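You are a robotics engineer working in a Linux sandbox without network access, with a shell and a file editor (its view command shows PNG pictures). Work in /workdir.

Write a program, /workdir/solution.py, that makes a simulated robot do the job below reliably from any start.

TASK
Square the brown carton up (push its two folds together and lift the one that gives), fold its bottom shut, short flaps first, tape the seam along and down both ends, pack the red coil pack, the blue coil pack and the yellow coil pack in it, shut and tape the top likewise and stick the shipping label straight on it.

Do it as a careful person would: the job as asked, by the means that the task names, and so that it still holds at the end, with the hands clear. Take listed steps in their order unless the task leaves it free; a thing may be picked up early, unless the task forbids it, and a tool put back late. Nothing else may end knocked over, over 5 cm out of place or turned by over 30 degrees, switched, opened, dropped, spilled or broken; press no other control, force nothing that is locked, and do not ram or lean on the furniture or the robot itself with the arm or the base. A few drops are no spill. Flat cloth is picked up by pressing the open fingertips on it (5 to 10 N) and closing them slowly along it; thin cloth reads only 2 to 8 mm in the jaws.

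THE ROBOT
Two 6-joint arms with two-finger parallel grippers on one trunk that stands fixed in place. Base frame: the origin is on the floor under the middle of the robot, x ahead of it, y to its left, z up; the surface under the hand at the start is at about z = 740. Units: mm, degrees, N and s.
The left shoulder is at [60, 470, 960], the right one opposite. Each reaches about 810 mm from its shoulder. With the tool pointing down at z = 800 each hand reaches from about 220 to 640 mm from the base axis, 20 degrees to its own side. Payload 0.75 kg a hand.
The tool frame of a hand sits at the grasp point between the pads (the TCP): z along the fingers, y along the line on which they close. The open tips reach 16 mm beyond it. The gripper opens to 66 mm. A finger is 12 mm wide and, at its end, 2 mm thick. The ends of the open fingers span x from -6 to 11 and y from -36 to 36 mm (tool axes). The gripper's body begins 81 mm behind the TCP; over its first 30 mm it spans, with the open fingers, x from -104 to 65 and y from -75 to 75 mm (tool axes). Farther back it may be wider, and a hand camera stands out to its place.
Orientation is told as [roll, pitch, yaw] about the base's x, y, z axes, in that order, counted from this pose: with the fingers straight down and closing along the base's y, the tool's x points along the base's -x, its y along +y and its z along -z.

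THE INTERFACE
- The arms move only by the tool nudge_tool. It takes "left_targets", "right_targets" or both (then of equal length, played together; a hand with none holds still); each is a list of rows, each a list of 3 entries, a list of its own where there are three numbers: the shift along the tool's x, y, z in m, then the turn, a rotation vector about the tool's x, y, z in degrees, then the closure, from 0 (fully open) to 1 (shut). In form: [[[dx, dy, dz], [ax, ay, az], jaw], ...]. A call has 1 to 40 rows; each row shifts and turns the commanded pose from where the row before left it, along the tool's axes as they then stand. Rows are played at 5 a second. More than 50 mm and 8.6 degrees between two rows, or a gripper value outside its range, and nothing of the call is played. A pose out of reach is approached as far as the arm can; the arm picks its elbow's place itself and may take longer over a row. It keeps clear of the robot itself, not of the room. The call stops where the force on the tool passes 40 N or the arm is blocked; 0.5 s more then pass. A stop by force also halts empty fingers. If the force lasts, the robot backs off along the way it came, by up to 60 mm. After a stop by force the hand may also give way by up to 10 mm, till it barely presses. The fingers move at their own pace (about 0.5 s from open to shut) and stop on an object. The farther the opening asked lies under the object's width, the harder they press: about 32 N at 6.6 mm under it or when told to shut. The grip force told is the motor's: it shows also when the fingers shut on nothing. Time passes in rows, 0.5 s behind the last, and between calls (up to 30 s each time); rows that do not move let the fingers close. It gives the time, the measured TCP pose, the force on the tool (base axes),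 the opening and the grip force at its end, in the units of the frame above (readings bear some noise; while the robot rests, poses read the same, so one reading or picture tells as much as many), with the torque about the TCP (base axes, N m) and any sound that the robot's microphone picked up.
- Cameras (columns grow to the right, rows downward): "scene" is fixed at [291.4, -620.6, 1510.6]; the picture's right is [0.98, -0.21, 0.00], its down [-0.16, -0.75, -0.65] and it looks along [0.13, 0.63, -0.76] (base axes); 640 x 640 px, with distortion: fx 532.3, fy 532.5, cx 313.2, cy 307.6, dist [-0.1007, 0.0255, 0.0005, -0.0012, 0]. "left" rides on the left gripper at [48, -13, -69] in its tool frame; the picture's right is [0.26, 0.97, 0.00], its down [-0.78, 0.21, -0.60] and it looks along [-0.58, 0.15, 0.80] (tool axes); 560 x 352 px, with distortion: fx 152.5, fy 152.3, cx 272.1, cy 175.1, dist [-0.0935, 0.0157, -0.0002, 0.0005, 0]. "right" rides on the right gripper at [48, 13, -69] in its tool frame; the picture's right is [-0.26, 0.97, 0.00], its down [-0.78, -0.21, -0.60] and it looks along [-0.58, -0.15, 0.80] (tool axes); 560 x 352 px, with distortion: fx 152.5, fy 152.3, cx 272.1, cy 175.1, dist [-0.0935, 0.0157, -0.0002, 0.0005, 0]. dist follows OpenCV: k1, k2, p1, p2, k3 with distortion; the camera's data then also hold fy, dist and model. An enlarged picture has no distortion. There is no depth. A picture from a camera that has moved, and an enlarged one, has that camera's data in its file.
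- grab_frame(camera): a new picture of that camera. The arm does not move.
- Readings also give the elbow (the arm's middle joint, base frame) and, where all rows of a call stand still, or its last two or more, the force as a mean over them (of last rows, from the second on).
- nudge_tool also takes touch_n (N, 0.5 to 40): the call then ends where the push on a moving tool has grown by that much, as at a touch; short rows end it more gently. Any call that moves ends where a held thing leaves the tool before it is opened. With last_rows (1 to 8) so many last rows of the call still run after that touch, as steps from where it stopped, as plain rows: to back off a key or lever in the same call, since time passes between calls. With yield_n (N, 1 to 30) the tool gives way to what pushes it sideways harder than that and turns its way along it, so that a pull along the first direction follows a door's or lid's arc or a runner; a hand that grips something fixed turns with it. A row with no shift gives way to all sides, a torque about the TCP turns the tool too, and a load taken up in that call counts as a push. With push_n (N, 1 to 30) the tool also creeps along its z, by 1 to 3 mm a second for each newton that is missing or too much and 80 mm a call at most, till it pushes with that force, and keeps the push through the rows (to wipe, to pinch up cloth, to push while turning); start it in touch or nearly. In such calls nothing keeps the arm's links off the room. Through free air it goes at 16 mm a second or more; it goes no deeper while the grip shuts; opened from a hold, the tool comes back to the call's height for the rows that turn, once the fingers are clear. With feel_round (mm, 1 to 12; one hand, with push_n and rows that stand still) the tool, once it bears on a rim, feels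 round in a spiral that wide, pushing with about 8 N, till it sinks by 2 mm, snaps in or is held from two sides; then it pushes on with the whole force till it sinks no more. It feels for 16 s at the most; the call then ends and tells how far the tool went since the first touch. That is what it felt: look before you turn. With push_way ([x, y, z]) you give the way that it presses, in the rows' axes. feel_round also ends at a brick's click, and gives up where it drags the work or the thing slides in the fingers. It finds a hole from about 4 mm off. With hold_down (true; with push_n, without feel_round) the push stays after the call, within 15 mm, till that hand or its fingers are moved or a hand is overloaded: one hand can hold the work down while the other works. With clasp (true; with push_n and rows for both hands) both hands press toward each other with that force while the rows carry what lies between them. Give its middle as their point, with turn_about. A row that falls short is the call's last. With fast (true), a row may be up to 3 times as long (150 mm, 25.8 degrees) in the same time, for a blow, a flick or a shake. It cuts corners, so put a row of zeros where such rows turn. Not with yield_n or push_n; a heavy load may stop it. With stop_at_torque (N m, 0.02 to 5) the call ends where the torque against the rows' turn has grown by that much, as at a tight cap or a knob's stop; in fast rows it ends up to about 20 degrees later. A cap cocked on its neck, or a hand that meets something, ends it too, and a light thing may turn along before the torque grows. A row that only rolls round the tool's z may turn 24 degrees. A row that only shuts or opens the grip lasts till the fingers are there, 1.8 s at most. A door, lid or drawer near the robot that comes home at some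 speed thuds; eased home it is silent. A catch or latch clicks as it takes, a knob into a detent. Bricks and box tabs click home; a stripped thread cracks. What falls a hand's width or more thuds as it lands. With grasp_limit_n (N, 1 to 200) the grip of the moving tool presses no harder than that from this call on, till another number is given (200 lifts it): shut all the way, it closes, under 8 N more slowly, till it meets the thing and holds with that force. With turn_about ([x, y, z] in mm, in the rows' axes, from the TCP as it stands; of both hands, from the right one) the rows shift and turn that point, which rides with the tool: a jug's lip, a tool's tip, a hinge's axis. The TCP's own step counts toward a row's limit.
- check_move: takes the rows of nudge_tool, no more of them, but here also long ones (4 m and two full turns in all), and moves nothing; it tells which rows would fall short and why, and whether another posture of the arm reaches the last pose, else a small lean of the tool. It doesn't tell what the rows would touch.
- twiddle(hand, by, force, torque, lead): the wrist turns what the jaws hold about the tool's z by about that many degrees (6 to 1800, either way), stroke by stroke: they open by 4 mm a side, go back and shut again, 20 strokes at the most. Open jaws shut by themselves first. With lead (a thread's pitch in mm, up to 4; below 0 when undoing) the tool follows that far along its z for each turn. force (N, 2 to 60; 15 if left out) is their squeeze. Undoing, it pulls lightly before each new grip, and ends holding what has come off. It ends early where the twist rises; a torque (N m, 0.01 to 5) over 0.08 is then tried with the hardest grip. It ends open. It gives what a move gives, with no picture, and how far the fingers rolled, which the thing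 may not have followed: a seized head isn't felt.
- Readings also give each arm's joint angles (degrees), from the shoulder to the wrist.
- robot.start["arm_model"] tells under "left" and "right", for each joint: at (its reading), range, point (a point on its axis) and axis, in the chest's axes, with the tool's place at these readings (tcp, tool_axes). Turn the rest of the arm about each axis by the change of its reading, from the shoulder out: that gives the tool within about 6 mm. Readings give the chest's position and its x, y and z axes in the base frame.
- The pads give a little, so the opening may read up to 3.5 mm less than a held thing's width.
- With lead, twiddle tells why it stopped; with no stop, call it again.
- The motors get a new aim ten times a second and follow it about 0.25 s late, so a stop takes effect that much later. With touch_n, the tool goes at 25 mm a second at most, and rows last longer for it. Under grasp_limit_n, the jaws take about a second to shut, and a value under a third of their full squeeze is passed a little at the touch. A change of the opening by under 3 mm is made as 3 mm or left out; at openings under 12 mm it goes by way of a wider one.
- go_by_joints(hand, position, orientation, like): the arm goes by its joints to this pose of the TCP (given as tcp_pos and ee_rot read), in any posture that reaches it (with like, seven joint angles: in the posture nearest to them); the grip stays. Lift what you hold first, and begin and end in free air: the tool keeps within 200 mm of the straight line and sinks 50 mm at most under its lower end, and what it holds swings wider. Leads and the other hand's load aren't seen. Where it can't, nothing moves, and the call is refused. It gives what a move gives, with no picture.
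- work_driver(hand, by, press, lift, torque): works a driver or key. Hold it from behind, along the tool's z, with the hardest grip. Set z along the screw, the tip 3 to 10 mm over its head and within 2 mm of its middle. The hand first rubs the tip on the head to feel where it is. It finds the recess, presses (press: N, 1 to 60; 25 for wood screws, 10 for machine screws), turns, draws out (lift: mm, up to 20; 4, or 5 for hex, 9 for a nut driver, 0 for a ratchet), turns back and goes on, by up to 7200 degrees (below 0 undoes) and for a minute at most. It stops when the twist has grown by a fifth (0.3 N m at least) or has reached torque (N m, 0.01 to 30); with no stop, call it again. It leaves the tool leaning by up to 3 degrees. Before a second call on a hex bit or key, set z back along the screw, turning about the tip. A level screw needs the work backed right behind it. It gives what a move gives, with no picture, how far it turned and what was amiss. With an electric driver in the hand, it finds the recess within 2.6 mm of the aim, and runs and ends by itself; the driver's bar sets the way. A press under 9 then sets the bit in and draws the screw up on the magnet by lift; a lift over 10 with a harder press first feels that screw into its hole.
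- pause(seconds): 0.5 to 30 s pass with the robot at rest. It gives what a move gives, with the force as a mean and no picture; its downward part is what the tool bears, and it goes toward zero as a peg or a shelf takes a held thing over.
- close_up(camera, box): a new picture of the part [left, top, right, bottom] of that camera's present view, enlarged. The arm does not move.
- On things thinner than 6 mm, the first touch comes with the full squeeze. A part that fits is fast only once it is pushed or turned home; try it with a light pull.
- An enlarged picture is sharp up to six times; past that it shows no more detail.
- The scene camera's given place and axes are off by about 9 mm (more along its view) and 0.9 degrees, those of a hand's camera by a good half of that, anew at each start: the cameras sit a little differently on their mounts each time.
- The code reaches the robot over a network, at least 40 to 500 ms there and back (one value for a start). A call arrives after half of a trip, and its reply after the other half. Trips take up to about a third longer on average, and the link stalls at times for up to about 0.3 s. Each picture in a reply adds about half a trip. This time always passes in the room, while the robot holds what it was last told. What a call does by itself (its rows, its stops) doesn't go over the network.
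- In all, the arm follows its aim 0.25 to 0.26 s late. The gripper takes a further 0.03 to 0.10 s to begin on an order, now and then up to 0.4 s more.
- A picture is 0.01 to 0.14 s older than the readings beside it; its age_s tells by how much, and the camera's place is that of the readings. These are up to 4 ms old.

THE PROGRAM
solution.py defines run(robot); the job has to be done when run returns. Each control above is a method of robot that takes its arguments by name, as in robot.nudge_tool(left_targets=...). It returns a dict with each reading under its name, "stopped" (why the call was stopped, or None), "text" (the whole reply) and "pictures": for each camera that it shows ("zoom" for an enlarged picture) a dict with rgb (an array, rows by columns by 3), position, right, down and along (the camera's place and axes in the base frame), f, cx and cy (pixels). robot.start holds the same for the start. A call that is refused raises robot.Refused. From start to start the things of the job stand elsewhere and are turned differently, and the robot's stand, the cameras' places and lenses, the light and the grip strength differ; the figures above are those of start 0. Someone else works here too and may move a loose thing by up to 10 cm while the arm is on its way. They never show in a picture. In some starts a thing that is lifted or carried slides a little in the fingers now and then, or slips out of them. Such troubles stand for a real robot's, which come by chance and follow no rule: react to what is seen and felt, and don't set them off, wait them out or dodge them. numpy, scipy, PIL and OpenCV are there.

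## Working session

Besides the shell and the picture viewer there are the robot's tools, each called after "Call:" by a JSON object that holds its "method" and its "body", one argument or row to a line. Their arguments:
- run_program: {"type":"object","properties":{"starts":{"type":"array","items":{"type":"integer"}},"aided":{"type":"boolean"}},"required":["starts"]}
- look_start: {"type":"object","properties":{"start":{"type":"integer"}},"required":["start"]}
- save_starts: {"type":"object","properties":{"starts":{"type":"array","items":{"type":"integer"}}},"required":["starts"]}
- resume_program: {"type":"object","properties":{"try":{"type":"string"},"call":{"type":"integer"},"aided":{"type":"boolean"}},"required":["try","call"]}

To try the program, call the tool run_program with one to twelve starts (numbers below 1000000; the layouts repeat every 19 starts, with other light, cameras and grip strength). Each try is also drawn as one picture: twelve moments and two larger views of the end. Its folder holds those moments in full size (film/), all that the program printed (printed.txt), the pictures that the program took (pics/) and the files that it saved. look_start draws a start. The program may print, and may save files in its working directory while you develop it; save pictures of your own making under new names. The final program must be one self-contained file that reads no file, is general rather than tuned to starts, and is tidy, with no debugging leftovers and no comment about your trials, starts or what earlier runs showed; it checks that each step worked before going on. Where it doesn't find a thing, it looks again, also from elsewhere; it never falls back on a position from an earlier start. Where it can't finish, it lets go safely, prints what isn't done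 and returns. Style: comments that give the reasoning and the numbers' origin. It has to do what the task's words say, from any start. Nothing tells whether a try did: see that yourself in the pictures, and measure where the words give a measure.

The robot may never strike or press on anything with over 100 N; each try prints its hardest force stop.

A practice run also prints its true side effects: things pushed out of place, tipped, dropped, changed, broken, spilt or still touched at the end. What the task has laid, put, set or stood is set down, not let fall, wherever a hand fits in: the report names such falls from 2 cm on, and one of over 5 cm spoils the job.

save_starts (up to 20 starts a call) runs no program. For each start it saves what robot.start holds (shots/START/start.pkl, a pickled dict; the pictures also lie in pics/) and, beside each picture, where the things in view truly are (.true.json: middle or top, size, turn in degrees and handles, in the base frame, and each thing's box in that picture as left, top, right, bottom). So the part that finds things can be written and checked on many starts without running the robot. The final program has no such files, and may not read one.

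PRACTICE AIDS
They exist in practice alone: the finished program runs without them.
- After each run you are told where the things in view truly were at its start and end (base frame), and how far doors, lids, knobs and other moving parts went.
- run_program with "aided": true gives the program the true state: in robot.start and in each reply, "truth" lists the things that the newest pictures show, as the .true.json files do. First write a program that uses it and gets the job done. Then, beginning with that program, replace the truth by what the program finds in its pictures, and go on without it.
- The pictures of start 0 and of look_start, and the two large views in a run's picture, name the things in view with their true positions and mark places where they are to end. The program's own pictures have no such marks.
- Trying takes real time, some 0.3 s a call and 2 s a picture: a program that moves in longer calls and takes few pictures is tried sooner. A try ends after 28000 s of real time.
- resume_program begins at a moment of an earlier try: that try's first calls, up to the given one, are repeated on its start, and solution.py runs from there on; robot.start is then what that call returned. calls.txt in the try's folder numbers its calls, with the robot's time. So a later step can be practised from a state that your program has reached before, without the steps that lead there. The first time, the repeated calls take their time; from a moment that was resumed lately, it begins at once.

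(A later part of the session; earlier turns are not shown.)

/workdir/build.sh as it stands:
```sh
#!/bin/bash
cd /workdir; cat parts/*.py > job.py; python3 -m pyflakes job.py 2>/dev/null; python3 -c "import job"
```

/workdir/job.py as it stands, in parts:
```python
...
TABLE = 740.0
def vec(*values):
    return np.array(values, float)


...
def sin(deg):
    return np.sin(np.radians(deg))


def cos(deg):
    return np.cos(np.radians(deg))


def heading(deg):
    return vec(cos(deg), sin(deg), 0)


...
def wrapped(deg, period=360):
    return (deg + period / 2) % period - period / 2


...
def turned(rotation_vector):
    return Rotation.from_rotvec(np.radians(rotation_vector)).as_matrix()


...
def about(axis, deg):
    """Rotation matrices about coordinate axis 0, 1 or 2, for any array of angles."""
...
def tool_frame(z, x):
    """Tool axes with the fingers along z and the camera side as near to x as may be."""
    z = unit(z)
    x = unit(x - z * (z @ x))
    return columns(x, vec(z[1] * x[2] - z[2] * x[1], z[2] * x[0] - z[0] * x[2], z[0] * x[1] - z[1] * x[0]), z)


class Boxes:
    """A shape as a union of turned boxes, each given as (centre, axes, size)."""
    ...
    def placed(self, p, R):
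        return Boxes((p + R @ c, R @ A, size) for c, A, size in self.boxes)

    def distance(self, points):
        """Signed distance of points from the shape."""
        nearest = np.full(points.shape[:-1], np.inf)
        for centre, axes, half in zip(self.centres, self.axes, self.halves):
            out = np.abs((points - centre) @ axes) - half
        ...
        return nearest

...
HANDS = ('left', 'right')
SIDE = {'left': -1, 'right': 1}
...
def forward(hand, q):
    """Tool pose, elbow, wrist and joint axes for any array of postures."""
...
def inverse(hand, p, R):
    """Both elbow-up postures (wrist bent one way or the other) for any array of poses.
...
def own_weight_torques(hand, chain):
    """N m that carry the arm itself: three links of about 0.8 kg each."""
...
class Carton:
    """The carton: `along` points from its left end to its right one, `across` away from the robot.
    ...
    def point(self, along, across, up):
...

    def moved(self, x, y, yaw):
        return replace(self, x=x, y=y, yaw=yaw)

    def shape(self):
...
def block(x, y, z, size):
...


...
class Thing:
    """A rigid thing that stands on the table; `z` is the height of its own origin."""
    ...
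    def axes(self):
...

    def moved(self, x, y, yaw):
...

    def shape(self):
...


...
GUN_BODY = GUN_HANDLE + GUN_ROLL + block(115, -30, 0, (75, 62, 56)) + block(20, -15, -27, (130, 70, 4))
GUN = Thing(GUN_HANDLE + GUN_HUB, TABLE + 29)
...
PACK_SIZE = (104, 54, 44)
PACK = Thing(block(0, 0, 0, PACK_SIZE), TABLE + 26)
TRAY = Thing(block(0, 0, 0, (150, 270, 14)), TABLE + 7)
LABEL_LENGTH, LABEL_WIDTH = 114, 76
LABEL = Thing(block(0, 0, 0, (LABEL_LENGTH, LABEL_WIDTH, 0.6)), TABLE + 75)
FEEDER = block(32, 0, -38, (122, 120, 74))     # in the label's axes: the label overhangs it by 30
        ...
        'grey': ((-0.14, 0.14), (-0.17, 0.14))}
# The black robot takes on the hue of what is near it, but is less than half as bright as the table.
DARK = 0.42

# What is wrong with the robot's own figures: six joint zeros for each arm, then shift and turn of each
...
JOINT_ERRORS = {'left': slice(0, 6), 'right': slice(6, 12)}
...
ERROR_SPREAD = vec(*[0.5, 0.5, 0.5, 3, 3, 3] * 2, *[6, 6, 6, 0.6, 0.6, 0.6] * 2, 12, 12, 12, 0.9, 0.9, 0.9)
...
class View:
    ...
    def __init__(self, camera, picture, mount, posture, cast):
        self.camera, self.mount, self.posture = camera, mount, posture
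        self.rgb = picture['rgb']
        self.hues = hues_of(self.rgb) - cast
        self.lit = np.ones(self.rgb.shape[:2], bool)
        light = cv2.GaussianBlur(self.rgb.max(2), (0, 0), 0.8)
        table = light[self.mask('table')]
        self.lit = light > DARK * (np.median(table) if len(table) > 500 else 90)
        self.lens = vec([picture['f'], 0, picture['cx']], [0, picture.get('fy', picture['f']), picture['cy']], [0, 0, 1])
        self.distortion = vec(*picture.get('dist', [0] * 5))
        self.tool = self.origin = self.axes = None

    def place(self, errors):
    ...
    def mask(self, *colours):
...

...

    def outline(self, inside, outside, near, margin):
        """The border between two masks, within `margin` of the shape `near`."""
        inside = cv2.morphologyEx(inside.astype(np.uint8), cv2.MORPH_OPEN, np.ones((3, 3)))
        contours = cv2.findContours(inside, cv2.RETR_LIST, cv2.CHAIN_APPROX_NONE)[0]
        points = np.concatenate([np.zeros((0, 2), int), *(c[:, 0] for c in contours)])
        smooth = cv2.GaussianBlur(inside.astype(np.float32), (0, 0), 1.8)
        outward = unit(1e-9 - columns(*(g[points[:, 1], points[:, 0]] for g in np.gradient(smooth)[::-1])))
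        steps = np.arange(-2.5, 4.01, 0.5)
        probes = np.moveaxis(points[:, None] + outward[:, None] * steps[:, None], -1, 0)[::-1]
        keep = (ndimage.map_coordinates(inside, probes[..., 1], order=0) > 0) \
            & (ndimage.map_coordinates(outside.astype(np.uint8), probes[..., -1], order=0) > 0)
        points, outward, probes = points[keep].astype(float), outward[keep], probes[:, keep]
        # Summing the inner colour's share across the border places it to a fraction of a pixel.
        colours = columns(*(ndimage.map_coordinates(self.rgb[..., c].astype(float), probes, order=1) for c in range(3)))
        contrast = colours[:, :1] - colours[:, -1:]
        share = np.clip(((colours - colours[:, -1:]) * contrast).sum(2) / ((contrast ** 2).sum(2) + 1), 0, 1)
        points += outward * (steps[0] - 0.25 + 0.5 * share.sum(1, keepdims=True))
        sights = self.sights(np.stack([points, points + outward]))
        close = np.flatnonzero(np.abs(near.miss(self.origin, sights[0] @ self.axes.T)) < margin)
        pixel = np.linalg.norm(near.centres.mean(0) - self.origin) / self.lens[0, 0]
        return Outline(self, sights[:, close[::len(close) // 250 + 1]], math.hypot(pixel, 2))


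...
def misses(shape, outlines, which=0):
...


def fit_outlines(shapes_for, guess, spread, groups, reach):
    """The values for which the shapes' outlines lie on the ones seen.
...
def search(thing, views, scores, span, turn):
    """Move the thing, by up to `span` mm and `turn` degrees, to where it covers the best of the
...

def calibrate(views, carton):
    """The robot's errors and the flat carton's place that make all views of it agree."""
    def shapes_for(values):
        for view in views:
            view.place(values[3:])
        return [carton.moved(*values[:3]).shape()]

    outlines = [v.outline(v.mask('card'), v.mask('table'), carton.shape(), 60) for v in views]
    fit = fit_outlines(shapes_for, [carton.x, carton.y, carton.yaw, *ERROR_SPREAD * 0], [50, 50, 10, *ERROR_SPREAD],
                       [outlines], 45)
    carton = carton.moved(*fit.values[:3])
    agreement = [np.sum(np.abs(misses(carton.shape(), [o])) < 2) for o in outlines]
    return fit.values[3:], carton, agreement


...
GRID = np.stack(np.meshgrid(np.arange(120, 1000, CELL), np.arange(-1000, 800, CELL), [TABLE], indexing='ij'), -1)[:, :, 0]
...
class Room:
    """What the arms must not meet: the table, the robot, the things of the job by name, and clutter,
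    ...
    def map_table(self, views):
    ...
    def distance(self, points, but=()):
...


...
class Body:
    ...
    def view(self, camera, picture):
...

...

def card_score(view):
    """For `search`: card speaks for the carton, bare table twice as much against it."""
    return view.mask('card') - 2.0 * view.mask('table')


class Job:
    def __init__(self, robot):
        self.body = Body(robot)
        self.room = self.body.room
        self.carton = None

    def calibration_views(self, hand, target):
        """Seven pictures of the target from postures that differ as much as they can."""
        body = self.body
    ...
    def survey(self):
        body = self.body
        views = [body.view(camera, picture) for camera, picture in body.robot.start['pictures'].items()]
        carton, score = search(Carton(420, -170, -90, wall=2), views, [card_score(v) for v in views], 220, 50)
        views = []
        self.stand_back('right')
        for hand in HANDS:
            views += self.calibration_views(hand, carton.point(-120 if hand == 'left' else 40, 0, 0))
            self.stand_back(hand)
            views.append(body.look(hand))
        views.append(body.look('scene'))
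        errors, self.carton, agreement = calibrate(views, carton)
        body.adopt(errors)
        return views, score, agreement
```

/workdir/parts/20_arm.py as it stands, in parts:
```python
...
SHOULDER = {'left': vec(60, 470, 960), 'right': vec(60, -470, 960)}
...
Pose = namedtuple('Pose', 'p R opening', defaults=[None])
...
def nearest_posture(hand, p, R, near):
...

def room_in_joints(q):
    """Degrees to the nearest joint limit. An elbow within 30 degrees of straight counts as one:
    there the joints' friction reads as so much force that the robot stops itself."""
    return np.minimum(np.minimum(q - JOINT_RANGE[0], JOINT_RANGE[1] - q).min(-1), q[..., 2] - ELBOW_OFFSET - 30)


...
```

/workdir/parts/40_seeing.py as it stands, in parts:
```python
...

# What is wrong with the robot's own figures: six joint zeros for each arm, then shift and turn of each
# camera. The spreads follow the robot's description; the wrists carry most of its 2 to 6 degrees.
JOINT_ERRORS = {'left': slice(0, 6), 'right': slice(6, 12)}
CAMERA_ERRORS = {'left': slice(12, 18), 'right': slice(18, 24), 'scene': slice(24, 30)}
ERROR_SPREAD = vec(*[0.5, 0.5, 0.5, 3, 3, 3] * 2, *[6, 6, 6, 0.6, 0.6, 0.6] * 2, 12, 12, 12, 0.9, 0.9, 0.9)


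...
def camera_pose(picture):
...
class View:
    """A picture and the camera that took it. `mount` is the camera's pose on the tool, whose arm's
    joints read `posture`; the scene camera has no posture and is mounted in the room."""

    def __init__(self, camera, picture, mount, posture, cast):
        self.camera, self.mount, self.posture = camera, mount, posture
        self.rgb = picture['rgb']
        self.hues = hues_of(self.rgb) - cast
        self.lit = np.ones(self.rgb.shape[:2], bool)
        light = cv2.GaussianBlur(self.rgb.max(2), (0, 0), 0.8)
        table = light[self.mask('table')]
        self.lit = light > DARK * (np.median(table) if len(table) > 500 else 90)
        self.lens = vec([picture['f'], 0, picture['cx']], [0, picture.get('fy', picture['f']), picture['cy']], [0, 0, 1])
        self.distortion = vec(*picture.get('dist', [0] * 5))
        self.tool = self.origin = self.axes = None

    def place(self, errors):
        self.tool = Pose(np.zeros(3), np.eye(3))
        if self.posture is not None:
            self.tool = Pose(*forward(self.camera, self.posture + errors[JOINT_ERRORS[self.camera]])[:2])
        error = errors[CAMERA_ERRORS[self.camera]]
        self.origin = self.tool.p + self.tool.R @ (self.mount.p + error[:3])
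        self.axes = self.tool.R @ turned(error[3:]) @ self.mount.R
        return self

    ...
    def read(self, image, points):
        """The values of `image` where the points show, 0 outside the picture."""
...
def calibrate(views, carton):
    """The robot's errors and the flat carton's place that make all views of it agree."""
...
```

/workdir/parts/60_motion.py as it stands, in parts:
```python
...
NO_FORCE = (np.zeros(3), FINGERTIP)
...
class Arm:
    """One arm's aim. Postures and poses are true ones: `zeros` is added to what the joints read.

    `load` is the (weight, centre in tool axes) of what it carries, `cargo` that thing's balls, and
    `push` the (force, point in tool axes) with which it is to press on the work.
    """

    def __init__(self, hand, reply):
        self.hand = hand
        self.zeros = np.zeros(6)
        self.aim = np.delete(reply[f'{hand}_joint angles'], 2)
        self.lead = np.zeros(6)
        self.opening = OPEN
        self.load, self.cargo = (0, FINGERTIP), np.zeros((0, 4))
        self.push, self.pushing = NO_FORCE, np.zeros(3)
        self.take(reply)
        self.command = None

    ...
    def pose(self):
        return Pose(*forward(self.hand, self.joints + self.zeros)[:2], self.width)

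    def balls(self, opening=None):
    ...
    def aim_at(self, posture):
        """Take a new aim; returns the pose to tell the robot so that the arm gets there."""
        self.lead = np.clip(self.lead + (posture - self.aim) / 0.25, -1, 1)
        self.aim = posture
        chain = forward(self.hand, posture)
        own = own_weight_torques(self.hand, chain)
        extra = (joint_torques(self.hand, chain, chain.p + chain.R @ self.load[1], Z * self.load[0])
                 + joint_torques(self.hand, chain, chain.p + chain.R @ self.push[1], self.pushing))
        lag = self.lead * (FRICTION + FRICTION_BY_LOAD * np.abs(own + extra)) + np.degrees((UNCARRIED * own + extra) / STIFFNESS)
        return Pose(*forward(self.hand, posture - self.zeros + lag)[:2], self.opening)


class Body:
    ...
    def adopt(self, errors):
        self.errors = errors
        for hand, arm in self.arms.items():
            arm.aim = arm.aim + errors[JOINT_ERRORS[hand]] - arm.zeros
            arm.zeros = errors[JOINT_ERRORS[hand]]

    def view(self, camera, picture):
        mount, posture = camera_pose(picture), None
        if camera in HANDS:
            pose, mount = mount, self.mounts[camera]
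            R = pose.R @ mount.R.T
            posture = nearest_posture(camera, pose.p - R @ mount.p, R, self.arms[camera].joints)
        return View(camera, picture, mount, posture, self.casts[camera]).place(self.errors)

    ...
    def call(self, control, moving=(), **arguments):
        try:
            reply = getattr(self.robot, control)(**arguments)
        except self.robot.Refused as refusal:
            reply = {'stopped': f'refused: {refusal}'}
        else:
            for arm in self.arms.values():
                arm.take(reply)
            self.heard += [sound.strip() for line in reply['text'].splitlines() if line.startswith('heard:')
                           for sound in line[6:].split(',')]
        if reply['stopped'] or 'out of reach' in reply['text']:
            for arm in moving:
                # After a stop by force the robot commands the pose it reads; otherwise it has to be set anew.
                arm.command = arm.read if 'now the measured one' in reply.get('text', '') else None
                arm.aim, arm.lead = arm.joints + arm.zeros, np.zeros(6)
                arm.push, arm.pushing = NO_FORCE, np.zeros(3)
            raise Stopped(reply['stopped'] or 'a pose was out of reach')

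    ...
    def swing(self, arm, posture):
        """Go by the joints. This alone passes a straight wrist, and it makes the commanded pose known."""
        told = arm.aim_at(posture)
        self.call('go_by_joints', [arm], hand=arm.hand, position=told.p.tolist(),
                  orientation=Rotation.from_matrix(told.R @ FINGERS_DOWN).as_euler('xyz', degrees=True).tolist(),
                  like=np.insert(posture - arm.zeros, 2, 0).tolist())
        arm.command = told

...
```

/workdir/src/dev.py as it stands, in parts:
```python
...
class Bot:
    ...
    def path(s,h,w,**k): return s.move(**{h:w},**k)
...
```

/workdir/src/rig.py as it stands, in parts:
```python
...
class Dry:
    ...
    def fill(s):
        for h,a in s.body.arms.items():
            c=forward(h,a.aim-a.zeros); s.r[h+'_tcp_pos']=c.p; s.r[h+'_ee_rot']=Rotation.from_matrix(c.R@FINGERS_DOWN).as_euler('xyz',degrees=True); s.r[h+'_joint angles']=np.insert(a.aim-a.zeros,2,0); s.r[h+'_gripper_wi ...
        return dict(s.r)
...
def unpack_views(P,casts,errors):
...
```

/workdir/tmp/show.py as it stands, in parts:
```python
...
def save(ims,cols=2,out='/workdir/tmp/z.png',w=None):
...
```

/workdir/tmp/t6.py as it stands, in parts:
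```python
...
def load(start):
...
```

View /workdir/tmp/z.png

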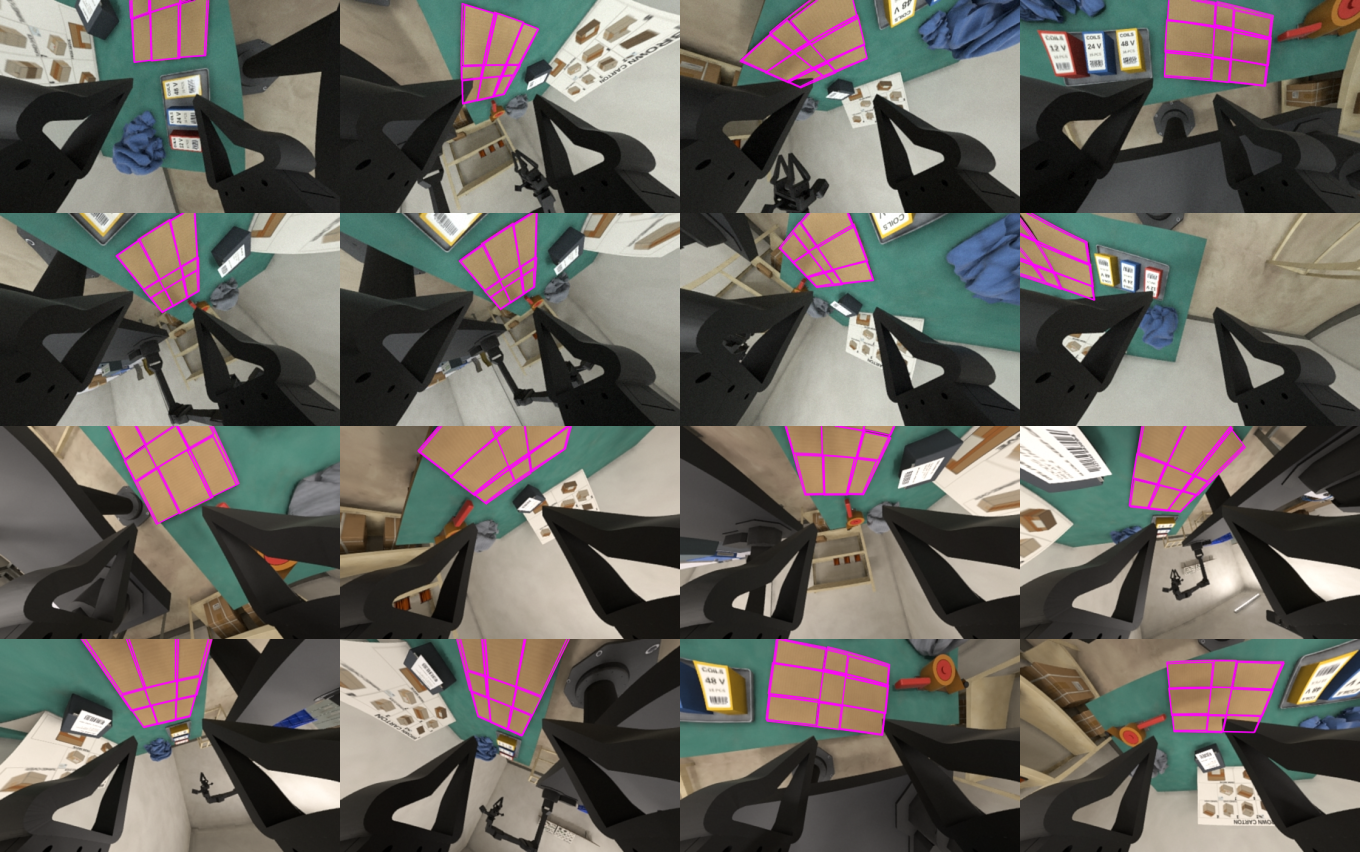

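```bash
cd /workdir/tmp && cat > t8.py <<'E'
import sys; sys.path.insert(0,'/workdir/src')
from rig import *
def truthcal(views,T):
    t=T['brown carton']; c=Carton(*(vec(*t['centre'])+75*heading(t['yaw']))[:2],t['yaw'],wall=2)
    def sf(v):
        for w in views: w.place(v[3:])
        return [c.moved(*v[:3]).shape()]
    O=[v.outline(v.mask('card'),v.mask('table'),c.shape(),40) for v in views]
    f=fit_outlines(sf,[c.x,c.y,c.yaw,*ERROR_SPREAD*0],[.1,.1,.3,*ERROR_SPREAD],[O],45); c=c.moved(*f.values[:3])
    return f.values[3:],c,O
def cost(c,O): m=misses(c.shape(),O); return np.sqrt(np.mean(m[abs(m)<3]**2)).round(3),(abs(m)<3).sum()
if __name__=='__main__':
  for s in (5,14):
    D=pickle.load(open(f'/workdir/runs/068_start{s}/survey.pkl','rb')); V=unpack_views(D['views'],D['casts'],D['errors'])
    e,c,O=truthcal(V,D['T']); print(s,'truth-fixed',cost(c,O),e)
    for v in V: v.place(D['errors'])
    c2=D['carton']; print('free',cost(c2,O),D['errors'])
    for h in HANDS:
        for P in (c.point(185*SIDE[h],0,0),c.point(114*SIDE[h],0,150),vec(420,-200*SIDE[h],780)):
            R=tool_frame(-Z*cos(30)+Y*SIDE[h]*sin(30),-Y*SIDE[h]); q=inverse(h,P,R)[0]-e[JOINT_ERRORS[h]]
            print(h,P,forward(h,q+D['errors'][JOINT_ERRORS[h]]).p-P-(c2.centre-c.centre))
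E
python3 t8.py
```

```text
5 truth-fixed (np.float64(1.029), np.int64(2882)) [ 0.6 -0.2  0.2 -1.6  0.1  1.3 -0.6 -0.   0.3  1.9 -0.9 -5.2 -7.6  0.1  5.5 -0.4 -1.   0.  -9.8  2.1  3.2 -0.2 -0.2 -0.3 -8.4 -9.8  3.8  0.5  0.3  0.2]
free (np.float64(0.857), np.int64(2899)) [ 0.4 -0.  -0.1 -1.7  0.1  1.2 -1.  -0.1  0.1  1.9 -0.9 -5.4 -8.3  1.3  6.6 -0.3 -0.9  0.  -7.7  2.6  5.3 -0.1 -0.4 -0.2 -6.6 -7.7  7.8  0.4  0.3  0.1]
left [398.5 -34.8 746.6] [-1.2  0.9  0.2]
left [ 407.2 -105.3  896.6] [-1.3  1.3  0.4]
left [420. 200. 780.] [-1.5  1.2  0.1]
right [ 444.  -402.   746.6] [-2.  -1.9  1. ]
right [ 435.3 -331.5  896.6] [-2.1 -1.6  1.3]
right [ 420. -200.  780.] [-1.1 -1.   1.4]
14 truth-fixed (np.float64(1.122), np.int64(2539)) [-0.2 -0.5  0.6  1.1 -0.6 -3.6  0.6 -0.5  0.1 -3.8  2.1  1.1  1.   0.9 -4.7 -0.2 -0.6  0.3 -2.3 -3.2 10.1 -0.1 -0.   0.1 10.1 -1.3  6.   0.3 -0.1  0.5]
free (np.float64(0.842), np.int64(2842)) [ 0.5 -0.5  0.4  1.  -0.8 -3.6  0.   0.3 -0.  -3.8  2.6  1.1  0.3  1.6  0.7 -0.1 -0.5  0.2 -2.1 -2.5  4.5  0.1 -0.1  0.1 10.6 -2.2  6.8  0.  -0.1 -0.1]
left [498.5 -66.3 746.6] [-10.1  13.3   3.1]
left [ 481.3 -135.2  896.6] [-39.5  50.4  -7.8]
left [420. 200. 780.] [4.  4.7 1.1]
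right [ 409.2 -425.4  746.6] [ 2.4  7.5 -4.3]
right [ 426.3 -356.4  896.6] [ 4.8  6.3 -4.9]
right [ 420. -200.  780.] [ 4.9  5.5 -6.1]
```

```bash
cd /workdir/tmp && cat > t9.py <<'E'
from t8 import *
import t6
def data(s):
    if s in ('5b','15b'):
        V,sc,T,cast=t6.load(int(s[:-1])); return V['left'][::2]+V['right'][::2],T
    D=pickle.load(open(f'/workdir/runs/068_start{s}/survey.pkl','rb')); return unpack_views(D['views'],D['casts'],D['errors'])[:-1],D['T']
def fitx(V,T,h,terms):
    V=[v for v in V if v.camera==h]
    t=T['brown carton']; c=Carton(*(vec(*t['centre'])+75*heading(t['yaw']))[:2],t['yaw'],wall=2); sh=c.shape()
    O=[v.outline(v.mask('card'),v.mask('table'),sh,40) for v in V]; G=[own_weight_torques(h,forward(h,v.posture)) for v in V]
    def sf(x):
        for v,g in zip(V,G):
            q=v.posture+x[:6]; b=np.zeros(6); 
            for k,t in enumerate(terms):
                y=x[12+6*k:18+6*k]
                if t=='g': q=q+y*g/5
                if t=='q': q=q+y*(v.posture-vec(30,20,90,0,70,0))/100
                if t=='base': b=y
            ch=forward(h,q); B=turned(b[3:]); v.origin=SHOULDER[h]+b[:3]+B@(ch.p+ch.R@(v.mount.p+x[6:9])-SHOULDER[h]); v.axes=B@ch.R@turned(x[9:12])@v.mount.R
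        return [sh]
    sp=[.5,.5,.5,3,3,3,6,6,6,.6,.6,.6]+sum([[8,8,8,1,1,1] if t=='base' else [1]*6 for t in terms],[])
    f=fit_outlines(sf,np.zeros(len(sp)),sp,[O],45); print('  ',h,terms,*cost(c,O),f.values)
for s in (14,5,'5b','15b'):
    V,T=data(s); print(s)
    for h in HANDS:
        for terms in ([],['base'],['g'],['q']): fitx(V,T,h,terms)
d=pickle.load(open('/workdir/shots/14/start.pkl','rb')); print(d['chest position'],d['chest axes'],d['arm_model']['left']['point'][:2])
E
python3 t9.py
```

```text
14
   left [] 1.06 1355 [-0.2 -0.4  0.6  1.1 -0.5 -3.6  1.1  0.9 -4.8 -0.2 -0.6  0.3]
   left ['base'] 0.851 1379 [ 0.1 -0.2  0.1  1.  -0.6 -4.  -1.   1.9 -1.3 -0.  -0.3  0.1  0.5  6.7 -4.2 -0.6  0.3  0.2]
   left ['g'] 1.025 1354 [-0.3  0.1  0.4  1.1 -0.4 -3.7  1.1  1.5 -5.4 -0.1 -0.6  0.2  0.   0.3  0.1 -0.6  0.7  0. ]
   left ['q'] 0.938 1370 [-0.5 -0.3  0.2  1.1  0.1 -3.6  2.1  1.6 -4.6 -0.1 -0.7  0.1  1.  -0.1  0.5  0.1  0.9  0.1]
   right [] 1.239 1022 [ 0.6 -0.5  0.1 -3.8  2.1  1.1 -2.4 -3.2 10.2 -0.1 -0.   0.1]
   right ['base'] 0.671 1299 [ 0.2  0.2  0.  -3.7  2.6  1.3 -1.9 -2.7  4.6  0.1 -0.1  0.1  7.9  5.2 -0.5 -0.2 -0.1  0.7]
   right ['g'] 1.004 1237 [ 0.8  1.5  0.1 -3.8  2.7  1.2  0.4 -2.5  9.2  0.  -0.3  0.1  0.   0.8  1.8  1.9 -0.   0. ]
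   right ['q'] 0.917 1262 [ 0.8  0.6 -0.9 -3.7  2.3  1.2 -0.4 -4.4  9.2 -0.2 -0.2  0.1 -0.8 -0.5  0.5  0.8  0.1 -0.1]
5
   left [] 1.05 1363 [ 0.6 -0.1  0.2 -1.6  0.1  1.3 -7.6  0.2  5.4 -0.4 -1.   0.1]
   left ['base'] 0.874 1379 [ 0.3 -0.2 -0.4 -1.7  0.3  1.1 -9.4  1.9  5.2 -0.2 -0.7  0.1 -0.7  2.4 -3.3 -0.1  0.4 -0.2]
   left ['g'] 1.048 1362 [ 0.6  0.2  0.3 -1.6  0.2  1.4 -8.4  0.8  5.3 -0.3 -0.9  0.   0.   0.2  0.4 -1.1  0.  -0. ]
   left ['q'] 0.991 1391 [ 0.5 -0.3  0.  -1.6  0.5  1.3 -8.2  2.3  7.  -0.1 -0.8  0.1  0.5 -0.5 -0.1 -0.5  0.3 -0.1]
   right [] 1.033 1378 [-0.6 -0.1  0.3  1.9 -0.9 -5.2 -9.9  2.   3.  -0.2 -0.1 -0.2]
   right ['base'] 0.579 1396 [-0.1  0.3  0.3  1.9 -1.2 -5.1 -8.1  1.9  5.9 -0.2 -0.4 -0.2 -4.  -2.5  1.3  0.1 -0.4 -0.4]
   right ['g'] 0.706 1396 [-0.6 -0.7  0.5  1.9 -1.2 -5.2 -8.1  2.9  2.4 -0.1 -0.4 -0.3  0.  -0.4 -0.4  0.1  0.5  0. ]
   right ['q'] 0.667 1396 [-0.6 -0.2  0.8  1.9 -1.2 -5.2 -7.7  2.4  1.9 -0.1 -0.4 -0.2  0.1  0.4 -0.4  0.1 -0.2  0.1]
5b
   left [] 0.861 4119 [  0.6   0.1  -0.4  -1.5   0.4   1.3 -11.5   2.6   5.4  -0.   -0.4   0.1]
   left ['base'] 0.706 4123 [  0.6  -0.2  -0.3  -1.5   0.3   1.1 -11.6   1.6   6.2  -0.2  -0.3  -0.1   1.3   2.9  -4.9  -0.3   0.3  -0.1]
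   left ['g'] 0.846 4063 [  0.6   0.7   0.1  -1.4   0.5   1.2 -11.3   2.6   4.7  -0.   -0.4   0.1   0.    0.2   1.    0.    0.    0. ]
   left ['q'] 0.837 4067 [  0.6   0.2  -0.5  -1.5   0.5   1.4 -11.7   2.7   5.5  -0.   -0.4   0.2   0.2   0.2   0.3  -0.1   0.1  -0.1]
   right [] 1.038 4125 [-0.7 -0.3  0.5  1.9 -0.9 -5.3 -8.4  0.8  4.7 -0.3 -0.3 -0.2]
   right ['base'] 0.655 4109 [-0.2  0.1  0.2  1.9 -1.1 -5.4 -8.3  1.7  6.9 -0.2 -0.3 -0.2 -4.8 -1.   1.3  0.2 -0.3 -0.7]
   right ['g'] 0.772 4041 [-0.7 -1.   1.   1.9 -1.  -5.4 -7.9  1.4  5.4 -0.3 -0.4 -0.2  0.  -0.3  0.3 -0.7  0.1  0.1]
   right ['q'] 0.696 4079 [-0.7 -0.7  0.8  1.9 -0.9 -5.3 -8.5  1.5  6.4 -0.3 -0.3 -0.2  0.8  1.2  0.4 -0.   0.2 -0. ]
15b
   left [] 0.775 3860 [-0.3 -0.2  0.1  1.3 -0.4 -4.2 -5.7  4.4  2.6  0.2 -0.4  0.2]
   left ['base'] 0.739 4013 [ 0.5  0.2 -0.2  1.3 -0.5 -4.1 -6.9  4.   3.2  0.1 -0.2  0.3 -1.2  3.  -1.6 -0.4  0.   0.9]
   left ['g'] 0.814 3956 [-0.3  0.2  0.7  1.4 -0.3 -4.  -5.9  4.6  1.2  0.2 -0.3  0.4  0.   0.   1.2  0.5  0.4  0.3]
   left ['q'] 0.783 3966 [-0.4 -0.1 -0.1  1.3 -0.2 -3.9 -5.8  4.5  2.   0.2 -0.4  0.5  0.3  0.5  0.4  0.   0.4  0. ]
   right [] 0.866 4045 [ 0.3 -0.2 -0.  -0.2 -0.5 -1.   5.3 -0.3 -3.6 -0.5  0.1  0. ]
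   right ['base'] 0.663 4152 [-0.  -0.3 -0.3 -0.3 -0.4 -1.1  5.  -0.9 -3.3 -0.6  0.2 -0.  -2.7 -0.3 -0.7  0.1  0.3 -0. ]
   right ['g'] 0.774 4043 [ 0.2 -0.6  0.3 -0.1 -0.4 -1.1  5.2 -0.8 -2.5 -0.6  0.1  0.   0.  -0.1  0.3 -2.1 -1.5  0.1]
   right ['q'] 0.775 4088 [ 0.2 -0.5  0.2 -0.2 -0.4 -1.   5.1 -1.1 -2.3 -0.6  0.2 -0.1  0.5  0.4  0.  -0.3 -0.3 -0.1]
[-0.1, 0.0, 960.0] [[1.0, 0.0004, 0.0], [-0.0004, 1.0, 0.0], [0.0, 0.0, 1.0]] [[60.0, 470.0, -48.0], [60.0, 470.0, 0.0]]
```

```bash
cd /workdir && python3 - <<'E'
def sub(f,*pairs):
    s=open(f).read()
    for a,b in pairs:
        assert s.count(a)==1,(f,a,s.count(a)); s=s.replace(a,b)
    open(f,'w').write(s)
open('tmp/ed.py','w').write('''def sub(f,*pairs):
    f='/workdir/parts/'+[n for n in __import__('os').listdir('/workdir/parts') if n.startswith(f)][0]; s=open(f).read()
    for a,b in pairs:
        assert s.count(a)==1,(f,a,s.count(a)); s=s.replace(a,b)
    open(f,'w').write(s)
def cut(f,a,b,new):
    f='/workdir/parts/'+[n for n in __import__('os').listdir('/workdir/parts') if n.startswith(f)][0]; s=open(f).read()
    assert s.count(a)==1,(f,a,s.count(a)); i=s.index(a); j=s.index(b,i+1) if b else len(s); open(f,'w').write(s[:i]+new+s[j:])
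''')
sub('parts/20_arm.py',('def room_in_joints(q):','''def true_pose(hand, joints, errors):
    """Where the tool is when the joints read so. `errors` are the six joints' zeros, then the shift
    and the turn of the whole arm on its stand."""
    p, R = forward(hand, joints + errors[:6])[:2]
    stand = turned(errors[9:])
    return Pose(SHOULDER[hand] + errors[6:9] + stand @ (p - SHOULDER[hand]), stand @ R)


def joints_for(hand, posture, errors):
    """What the joints read when the tool is where a flawless arm in this posture would have it."""
    p, R = forward(hand, posture)[:2]
    back = turned(-errors[9:])
    return nearest_posture(hand, SHOULDER[hand] + back @ (p - SHOULDER[hand] - errors[6:9]), back @ R, posture) - errors[:6]


def room_in_joints(q):'''))
sub('parts/40_seeing.py',("""# What is wrong with the robot's own figures: six joint zeros for each arm, then shift and turn of each
# camera. The spreads follow the robot's description; the wrists carry most of its 2 to 6 degrees.
JOINT_ERRORS = {'left': slice(0, 6), 'right': slice(6, 12)}
CAMERA_ERRORS = {'left': slice(12, 18), 'right': slice(18, 24), 'scene': slice(24, 30)}
ERROR_SPREAD = vec(*[0.5, 0.5, 0.5, 3, 3, 3] * 2, *[6, 6, 6, 0.6, 0.6, 0.6] * 2, 12, 12, 12, 0.9, 0.9, 0.9)
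""","""# What is wrong with the robot's own figures: twelve errors of each arm (see true_pose), then shift and
# turn of each camera. The spreads follow the robot's description; the wrists carry most of its 2 to 6 degrees.
ARM_ERRORS = {'left': slice(0, 12), 'right': slice(12, 24)}
CAMERA_ERRORS = {'left': slice(24, 30), 'right': slice(30, 36), 'scene': slice(36, 42)}
ERROR_SPREAD = vec(*[0.3, 0.3, 0.3, 3, 3, 3, 4, 4, 4, 0.4, 0.4, 0.4] * 2, *[6, 6, 6, 0.5, 0.5, 0.5] * 2,
                   12, 12, 12, 0.9, 0.9, 0.9)
"""),("Pose(*forward(self.camera, self.posture + errors[JOINT_ERRORS[self.camera]])[:2])","true_pose(self.camera, self.joints, errors[ARM_ERRORS[self.camera]])"),
("joints read `posture`; the scene camera has no posture and is mounted in the room.","joints read `joints`; the scene camera has none and is mounted in the room."),
("picture, mount, posture, cast):\n        self.camera, self.mount, self.posture = camera, mount, posture","picture, mount, joints, cast):\n        self.camera, self.mount, self.joints = camera, mount, joints"),
("if self.posture is not None","if self.joints is not None"))
sub('parts/60_motion.py',("Postures and poses are true ones: `zeros` is added to what the joints read.","Postures are those of a flawless arm, poses true ones; `joints` and `read` are readings."),
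("self.zeros = np.zeros(6)","self.errors = np.zeros(12)"),
("        return Pose(*forward(self.hand, self.joints + self.zeros)[:2], self.width)\n","""        return true_pose(self.hand, self.joints, self.errors)

    def aim_where_it_is(self):
        self.aim, self.lead = nearest_posture(self.hand, *self.pose[:2], self.joints), np.zeros(6)
        self.push, self.pushing = NO_FORCE, np.zeros(3)
"""),
("forward(self.hand, posture - self.zeros + lag)[:2], self.opening)","forward(self.hand, joints_for(self.hand, posture, self.errors) + lag)[:2], self.opening)"),
("""            arm.aim = arm.aim + errors[JOINT_ERRORS[hand]] - arm.zeros
            arm.zeros = errors[JOINT_ERRORS[hand]]
""","""            arm.errors = errors[ARM_ERRORS[hand]]
            arm.aim_where_it_is()
"""),
("mount, posture = camera_pose(picture), None","mount, joints = camera_pose(picture), None"),
("            posture = nearest_posture(camera, pose.p","            joints = nearest_posture(camera, pose.p"),
("View(camera, picture, mount, posture,","View(camera, picture, mount, joints,"),
("""                arm.aim, arm.lead = arm.joints + arm.zeros, np.zeros(6)
                arm.push, arm.pushing = NO_FORCE, np.zeros(3)
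""","                arm.aim_where_it_is()\n"),
("np.insert(posture - arm.zeros, 2, 0)","np.insert(joints_for(arm.hand, posture, arm.errors), 2, 0)"))
s=open('src/rig.py').read().replace("a.aim-a.zeros","joints_for(h,a.aim,a.errors)").replace("v.posture","v.joints"); open('src/rig.py','w').write(s)
E
./build.sh; cd tmp; cat > t8.py <<'E'
import sys; sys.path.insert(0,'/workdir/src')
from rig import *
import t6
def tips(e,c,Q):
    return np.array([about(2,-c.yaw)@(true_pose(h,q,e[ARM_ERRORS[h]]).p-c.centre) for h,q in Q])
for s in (5,15):
    V,sc,T,cast=t6.load(s); t=T['brown carton']; c=Carton(*(vec(*t['centre'])+75*heading(t['yaw']))[:2],t['yaw'],wall=2); rng=np.random.default_rng(1)
    Q=[(h,inverse(h,P,tool_frame(-Z*cos(l)+Y*SIDE[h]*sin(l),-Y*SIDE[h]-Z*.1))[0]) for h in HANDS for P,l in ((c.point(185*SIDE[h],0,0),25),(c.point(-75+114*SIDE[h],0,120),80))]
    e0,c0,_=calibrate(V['left']+V['right'],c); T0=tips(e0,c0,Q); print(s,c0.centre-c.centre,e0)
    def run(views):
        for v in views: v.place(e0*0)
        e,c1,_=calibrate(views,c); print('   ',(tips(e,c1,Q)-T0).ravel())
    for k in range(4): run([V[h][i] for h in HANDS for i in rng.permutation(45)[:8]])
    if s==5: D=pickle.load(open(f'/workdir/runs/068_start5/survey.pkl','rb')); print('survey'); run(unpack_views(D['views'],D['casts'],e0))
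D=pickle.load(open(f'/workdir/runs/068_start14/survey.pkl','rb')); V=unpack_views(D['views'],D['casts'],e0*0); e,c,ag=calibrate(V,D['carton']); print(c.centre-75*c.along,c.yaw,e)
E
python3 t8.py
```

```text
5 [5.3 4.9 0. ] [  0.3  -0.3  -0.3  -1.5   0.4   1.1  -3.    2.1  -4.7  -0.2   0.3   0.4  -0.    0.2   0.2   1.9  -1.1  -5.5   4.6  -1.3   1.7   0.2  -0.2  -0.  -11.2   1.7   6.3  -0.2  -0.4  -0.   -8.5   1.8   7.
  -0.2  -0.3  -0.2   0.    0.    0.    0.    0.    0. ]
    [-0.7  0.5  0.5 -0.9  0.3  0.2  0.   0.3 -0.2  0.2  0.5 -0.1]
    [-0.   1.2  0.   0.2  1.4  0.1  0.2  0.2 -0.3  0.1  0.3 -0.4]
    [-1.2  0.3  0.1 -1.4  0.7  0.2  0.  -0.3 -0.7 -0.1  0.1 -0.8]
    [-0.   0.2  1.   0.4  0.2  1.2 -0.1  0.7 -0.   0.1  0.6  0.3]
survey
    [-1.3 -1.2 -0.3 -1.1 -1.6 -0.9  0.   0.5 -0.3 -0.2 -0.3 -0.6]
15 [3.2 0.5 0. ] [ 0.1  0.1 -0.1  1.3 -0.5 -4.2 -0.9  1.9 -2.1 -0.4 -0.   0.8  0.1 -0.2 -0.3 -0.3 -0.4 -1.2  1.6 -1.4 -1.1  0.2  0.2  0.1 -6.9  3.6  3.4  0.1 -0.2  0.1  4.7 -0.8 -3.3 -0.6  0.2  0.1  0.   0.   0.
  0.   0.   0. ]
    [ 0.6 -0.2  0.2  0.9 -0.3  0.4  0.1  0.6  0.3  0.2  0.2  0.4]
    [-0.4  0.6  0.7 -0.3  0.6  0.6  0.3  0.3 -0.3  0.5  0.4 -0.2]
    [-0.6 -0.5  0.1 -0.7 -0.5  0.1  0.7  0.5  0.2  0.4  0.1 -0.5]
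    [ 0.6 -0.2 -0.4  0.8  0.2 -0.   0.3  0.3  0.5  0.3  0.2  0.5]
[ 466.4 -182.1  746.6] -104.36622940358642 [ 0.1 -0.2  0.1  1.  -0.6 -4.  -1.3  0.2 -2.5 -0.5  0.3 -0.1  0.1  0.1  0.  -3.7  2.6  1.2  0.5 -0.7 -0.4 -0.2  0.   0.2 -0.9  1.9 -1.  -0.  -0.4  0.1 -2.  -2.6  4.5  0.1 -0.1  0.1  9.2 -2.   6.
  0.  -0.1  0.1]
```

```bash
cd /workdir/tmp && python3 - <<'E'
from ed import *
sub('40',("""        light = cv2.GaussianBlur(self.rgb.max(2), (0, 0), 0.8)
        table = light[self.mask('table')]
        self.lit = light > DARK * (np.median(table) if len(table) > 500 else 90)
""","""        light = cv2.GaussianBlur(self.rgb.max(2), (0, 0), 0.8)
        table = light[self.mask('table')]
        self.light = light / (np.median(table) if len(table) > 500 else 90)
        self.lit = self.light > DARK
"""),
("DARK = 0.42\n","DARK, BRIGHT = 0.42, 1.3\n"),
("# The black robot takes on the hue of what is near it, but is less than half as bright as the table.","# Brightness, with the table's as 1. The black robot takes on the hue of what is near it, so the dark is\n# left out; white paper is told from the grey tray by being bright."),
("    def outline(self, inside,",'''    def papers(self, z, area):
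        """A mask for each patch of white paper, print and all, that would have about this area at height z."""
        white = (self.light > BRIGHT) & (np.abs(self.hues) < 0.3).all(2)
        for contour in cv2.findContours(np.uint8(white), cv2.RETR_CCOMP, cv2.CHAIN_APPROX_NONE)[0]:
            if len(contour) > 30 and cv2.contourArea(contour, oriented=True) < 0:
                hull = cv2.convexHull(contour)
                sights = self.sights(hull[:, 0].astype(float)) @ self.axes.T
                corners = np.float32(sights[:, :2] * (z - self.origin[2]) / np.minimum(sights[:, 2:], -1e-3))
                if 0.3 < cv2.contourArea(corners) / area < 1.4:
                    yield cv2.fillConvexPoly(np.zeros(white.shape, np.uint8), hull, 1) > 0

    def outline(self, inside,'''),
("def calibrate(views, carton):",'''def carton_masks(view):
    """The carton's pixels, and those against which its outline is to be trusted. So for all things."""
    return view.mask('card', 'orange'), view.mask('table')


def gun_masks(view):
    return view.mask('red'), view.mask('table', 'orange', 'card', 'grey')


def tray_masks(view):
    return view.mask('grey', 'red', 'blue', 'yellow'), view.mask('table')


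def label_masks(view, z=LABEL.z):
    paper = np.any([np.zeros_like(view.lit), *view.papers(z, LABEL_LENGTH * LABEL_WIDTH)], 0)
    return paper, ~paper


def pack_masks(view, colour, z):
    """A pack is known by the white sticker on its top and the rim of its own colour round that."""
    near = ndimage.binary_dilation(view.mask(colour), iterations=3)
    stickers = [patch for patch in view.papers(z, np.prod(STICKER_SIZE[:2]))
                if near[ndimage.binary_dilation(patch) & ~patch].mean() > 0.45]
    return np.any([np.zeros_like(near), *stickers], 0), near


def find(thing, views, masks, span, turn):
    """The thing where the views show it, within `span` mm and `turn` degrees of where it was; else None."""
    masks = [masks(view) for view in views]
    scores = [inside - 1.5 * view.mask('table') for view, (inside, _) in zip(views, masks)]
    thing, score = search(thing, views, scores, span, turn)
    if score < 0.25:
        return None
    outlines = [view.outline(*pair, thing.shape(), 25) for view, pair in zip(views, masks)]
    fit = fit_outlines(lambda values: [thing.moved(*values).shape()], (thing.x, thing.y, thing.yaw), (15, 15, 10), [outlines], 18)
    return thing.moved(*fit.values) if fit.support > 40 and fit.doubt.max() < 2 else None


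def calibrate(views, carton):'''))
sub('30',("PACK = Thing(block(0, 0, 0, PACK_SIZE), TABLE + 26)","STICKER_SIZE = (88, 46, 0.6)\nPACK = Thing(block(0, 0, 22, STICKER_SIZE), TABLE + 26)\nPACK_BODY = block(0, 0, 0, PACK_SIZE)"))
cut('80','def card_score','class Job','')
sub('80',("[card_score(v) for v in views]","[v.mask('card') - 2.0 * v.mask('table') for v in views]"))
E
../build.sh; cat >> ../src/rig.py <<'E'
def gauge(c,T):
    """truth frame -> the program's frame, from the flat carton"""
    t=T['brown carton']; return (c.centre-75*c.along)*vec(1,1,0),vec(*t['centre'][:2],0),c.yaw-t['yaw']
def true_of(G,t,dyaw=0,key='centre'): return G[0]+about(2,G[2])@(vec(*t[key])-G[1]),t.get('yaw',0)+G[2]+dyaw
def versus(G,thing,t,dyaw=0):
    if thing is None: return 'NONE'
    if t is None: return f'({thing.x:.0f},{thing.y:.0f},{thing.yaw:.0f})'
    p,a=true_of(G,t,dyaw); return str(vec(thing.x-p[0],thing.y-p[1],wrapped(thing.yaw-a,180)))
E
cat > t9.py <<'E'
import sys; sys.path.insert(0,'/workdir/src')
from rig import *
from functools import partial
ims=[]
for s in (5,14):
    D=pickle.load(open(f'/workdir/runs/068_start{s}/survey.pkl','rb')); V=unpack_views(D['views'],D['casts'],ERROR_SPREAD*0); T=D['T']
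    e,c,ag=calibrate(V,D['carton']); G=gauge(c,T); t0=time.time(); room=Room(vec(300,-600,1500)); room.things['carton']=c.shape()
    gun=find(GUN.moved(400,-560,-90),V[8:],gun_masks,200,45); print('gun',versus(G,gun,T.get('red tape gun')),round(time.time()-t0,1)); room.things['gun']=GUN_BODY.placed(gun.centre,gun.axes)
    lab=find(LABEL.moved(600,-290,0),V,label_masks,200,45); print('label',versus(G,lab,T.get('shipping label'),90),round(time.time()-t0,1)); room.things['feeder']=FEEDER.placed(lab.centre,lab.axes); P=[]
    for col in ('red','blue','yellow'):
        p=find(PACK.moved(390,220,0),V[:8]+V[-1:],partial(pack_masks,colour=col,z=788),250,45); print(col,versus(G,p,T[col+' coil pack'],90),round(time.time()-t0,1)); P.append(p)
    m=np.mean([(p.x,p.y,p.yaw) for p in P if p],0); tr=find(TRAY.moved(*m),V[:8]+V[-1:],tray_masks,60,10); print('tray',versus(G,tr,T['grey pack tray'],90)); room.things['tray']=tr.shape()
    room.map_table(V); im=np.dstack([room.from_clutter<0,room.from_table<0,sum(room.things.values(),Boxes()).distance(GRID)<1]).astype(np.uint8)*200
    for i in (0,3):
        v=V[i]; a=v.rgb.copy()
        for col in ('red','blue','yellow'): a[pack_masks(v,col,788)[0]]=(255,0,255)
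        a[label_masks(v)[0]]//=2; ims.append(a)
    ims.append(cv2.resize(im[::-1,::-1],None,fx=3,fy=3,interpolation=0))
save(ims,3,w=450)
E
python3 t9.py
```

```text
gun [-3.9 -3.1 -0.9] 0.2
label [-1.8 -0.8 -0.7] 0.5
red [-1.7  0.3 -0.9] 0.8
blue [-3.6  0.1 -0.7] 1.0
yellow [-2.3  0.6 -1.3] 1.3
tray [0.6 5.1 0.3]
gun [-3.4 -3.1 -0.1] 0.2
label [-1.4 -0.5 -1.2] 0.4
red [ 2.1 -3.1  0.7] 0.7
blue [ 2.9 -0.1 -0.5] 1.0
yellow [-1.2  0.4 -1.2] 1.2
tray [0.5 5.2 0.8]
```

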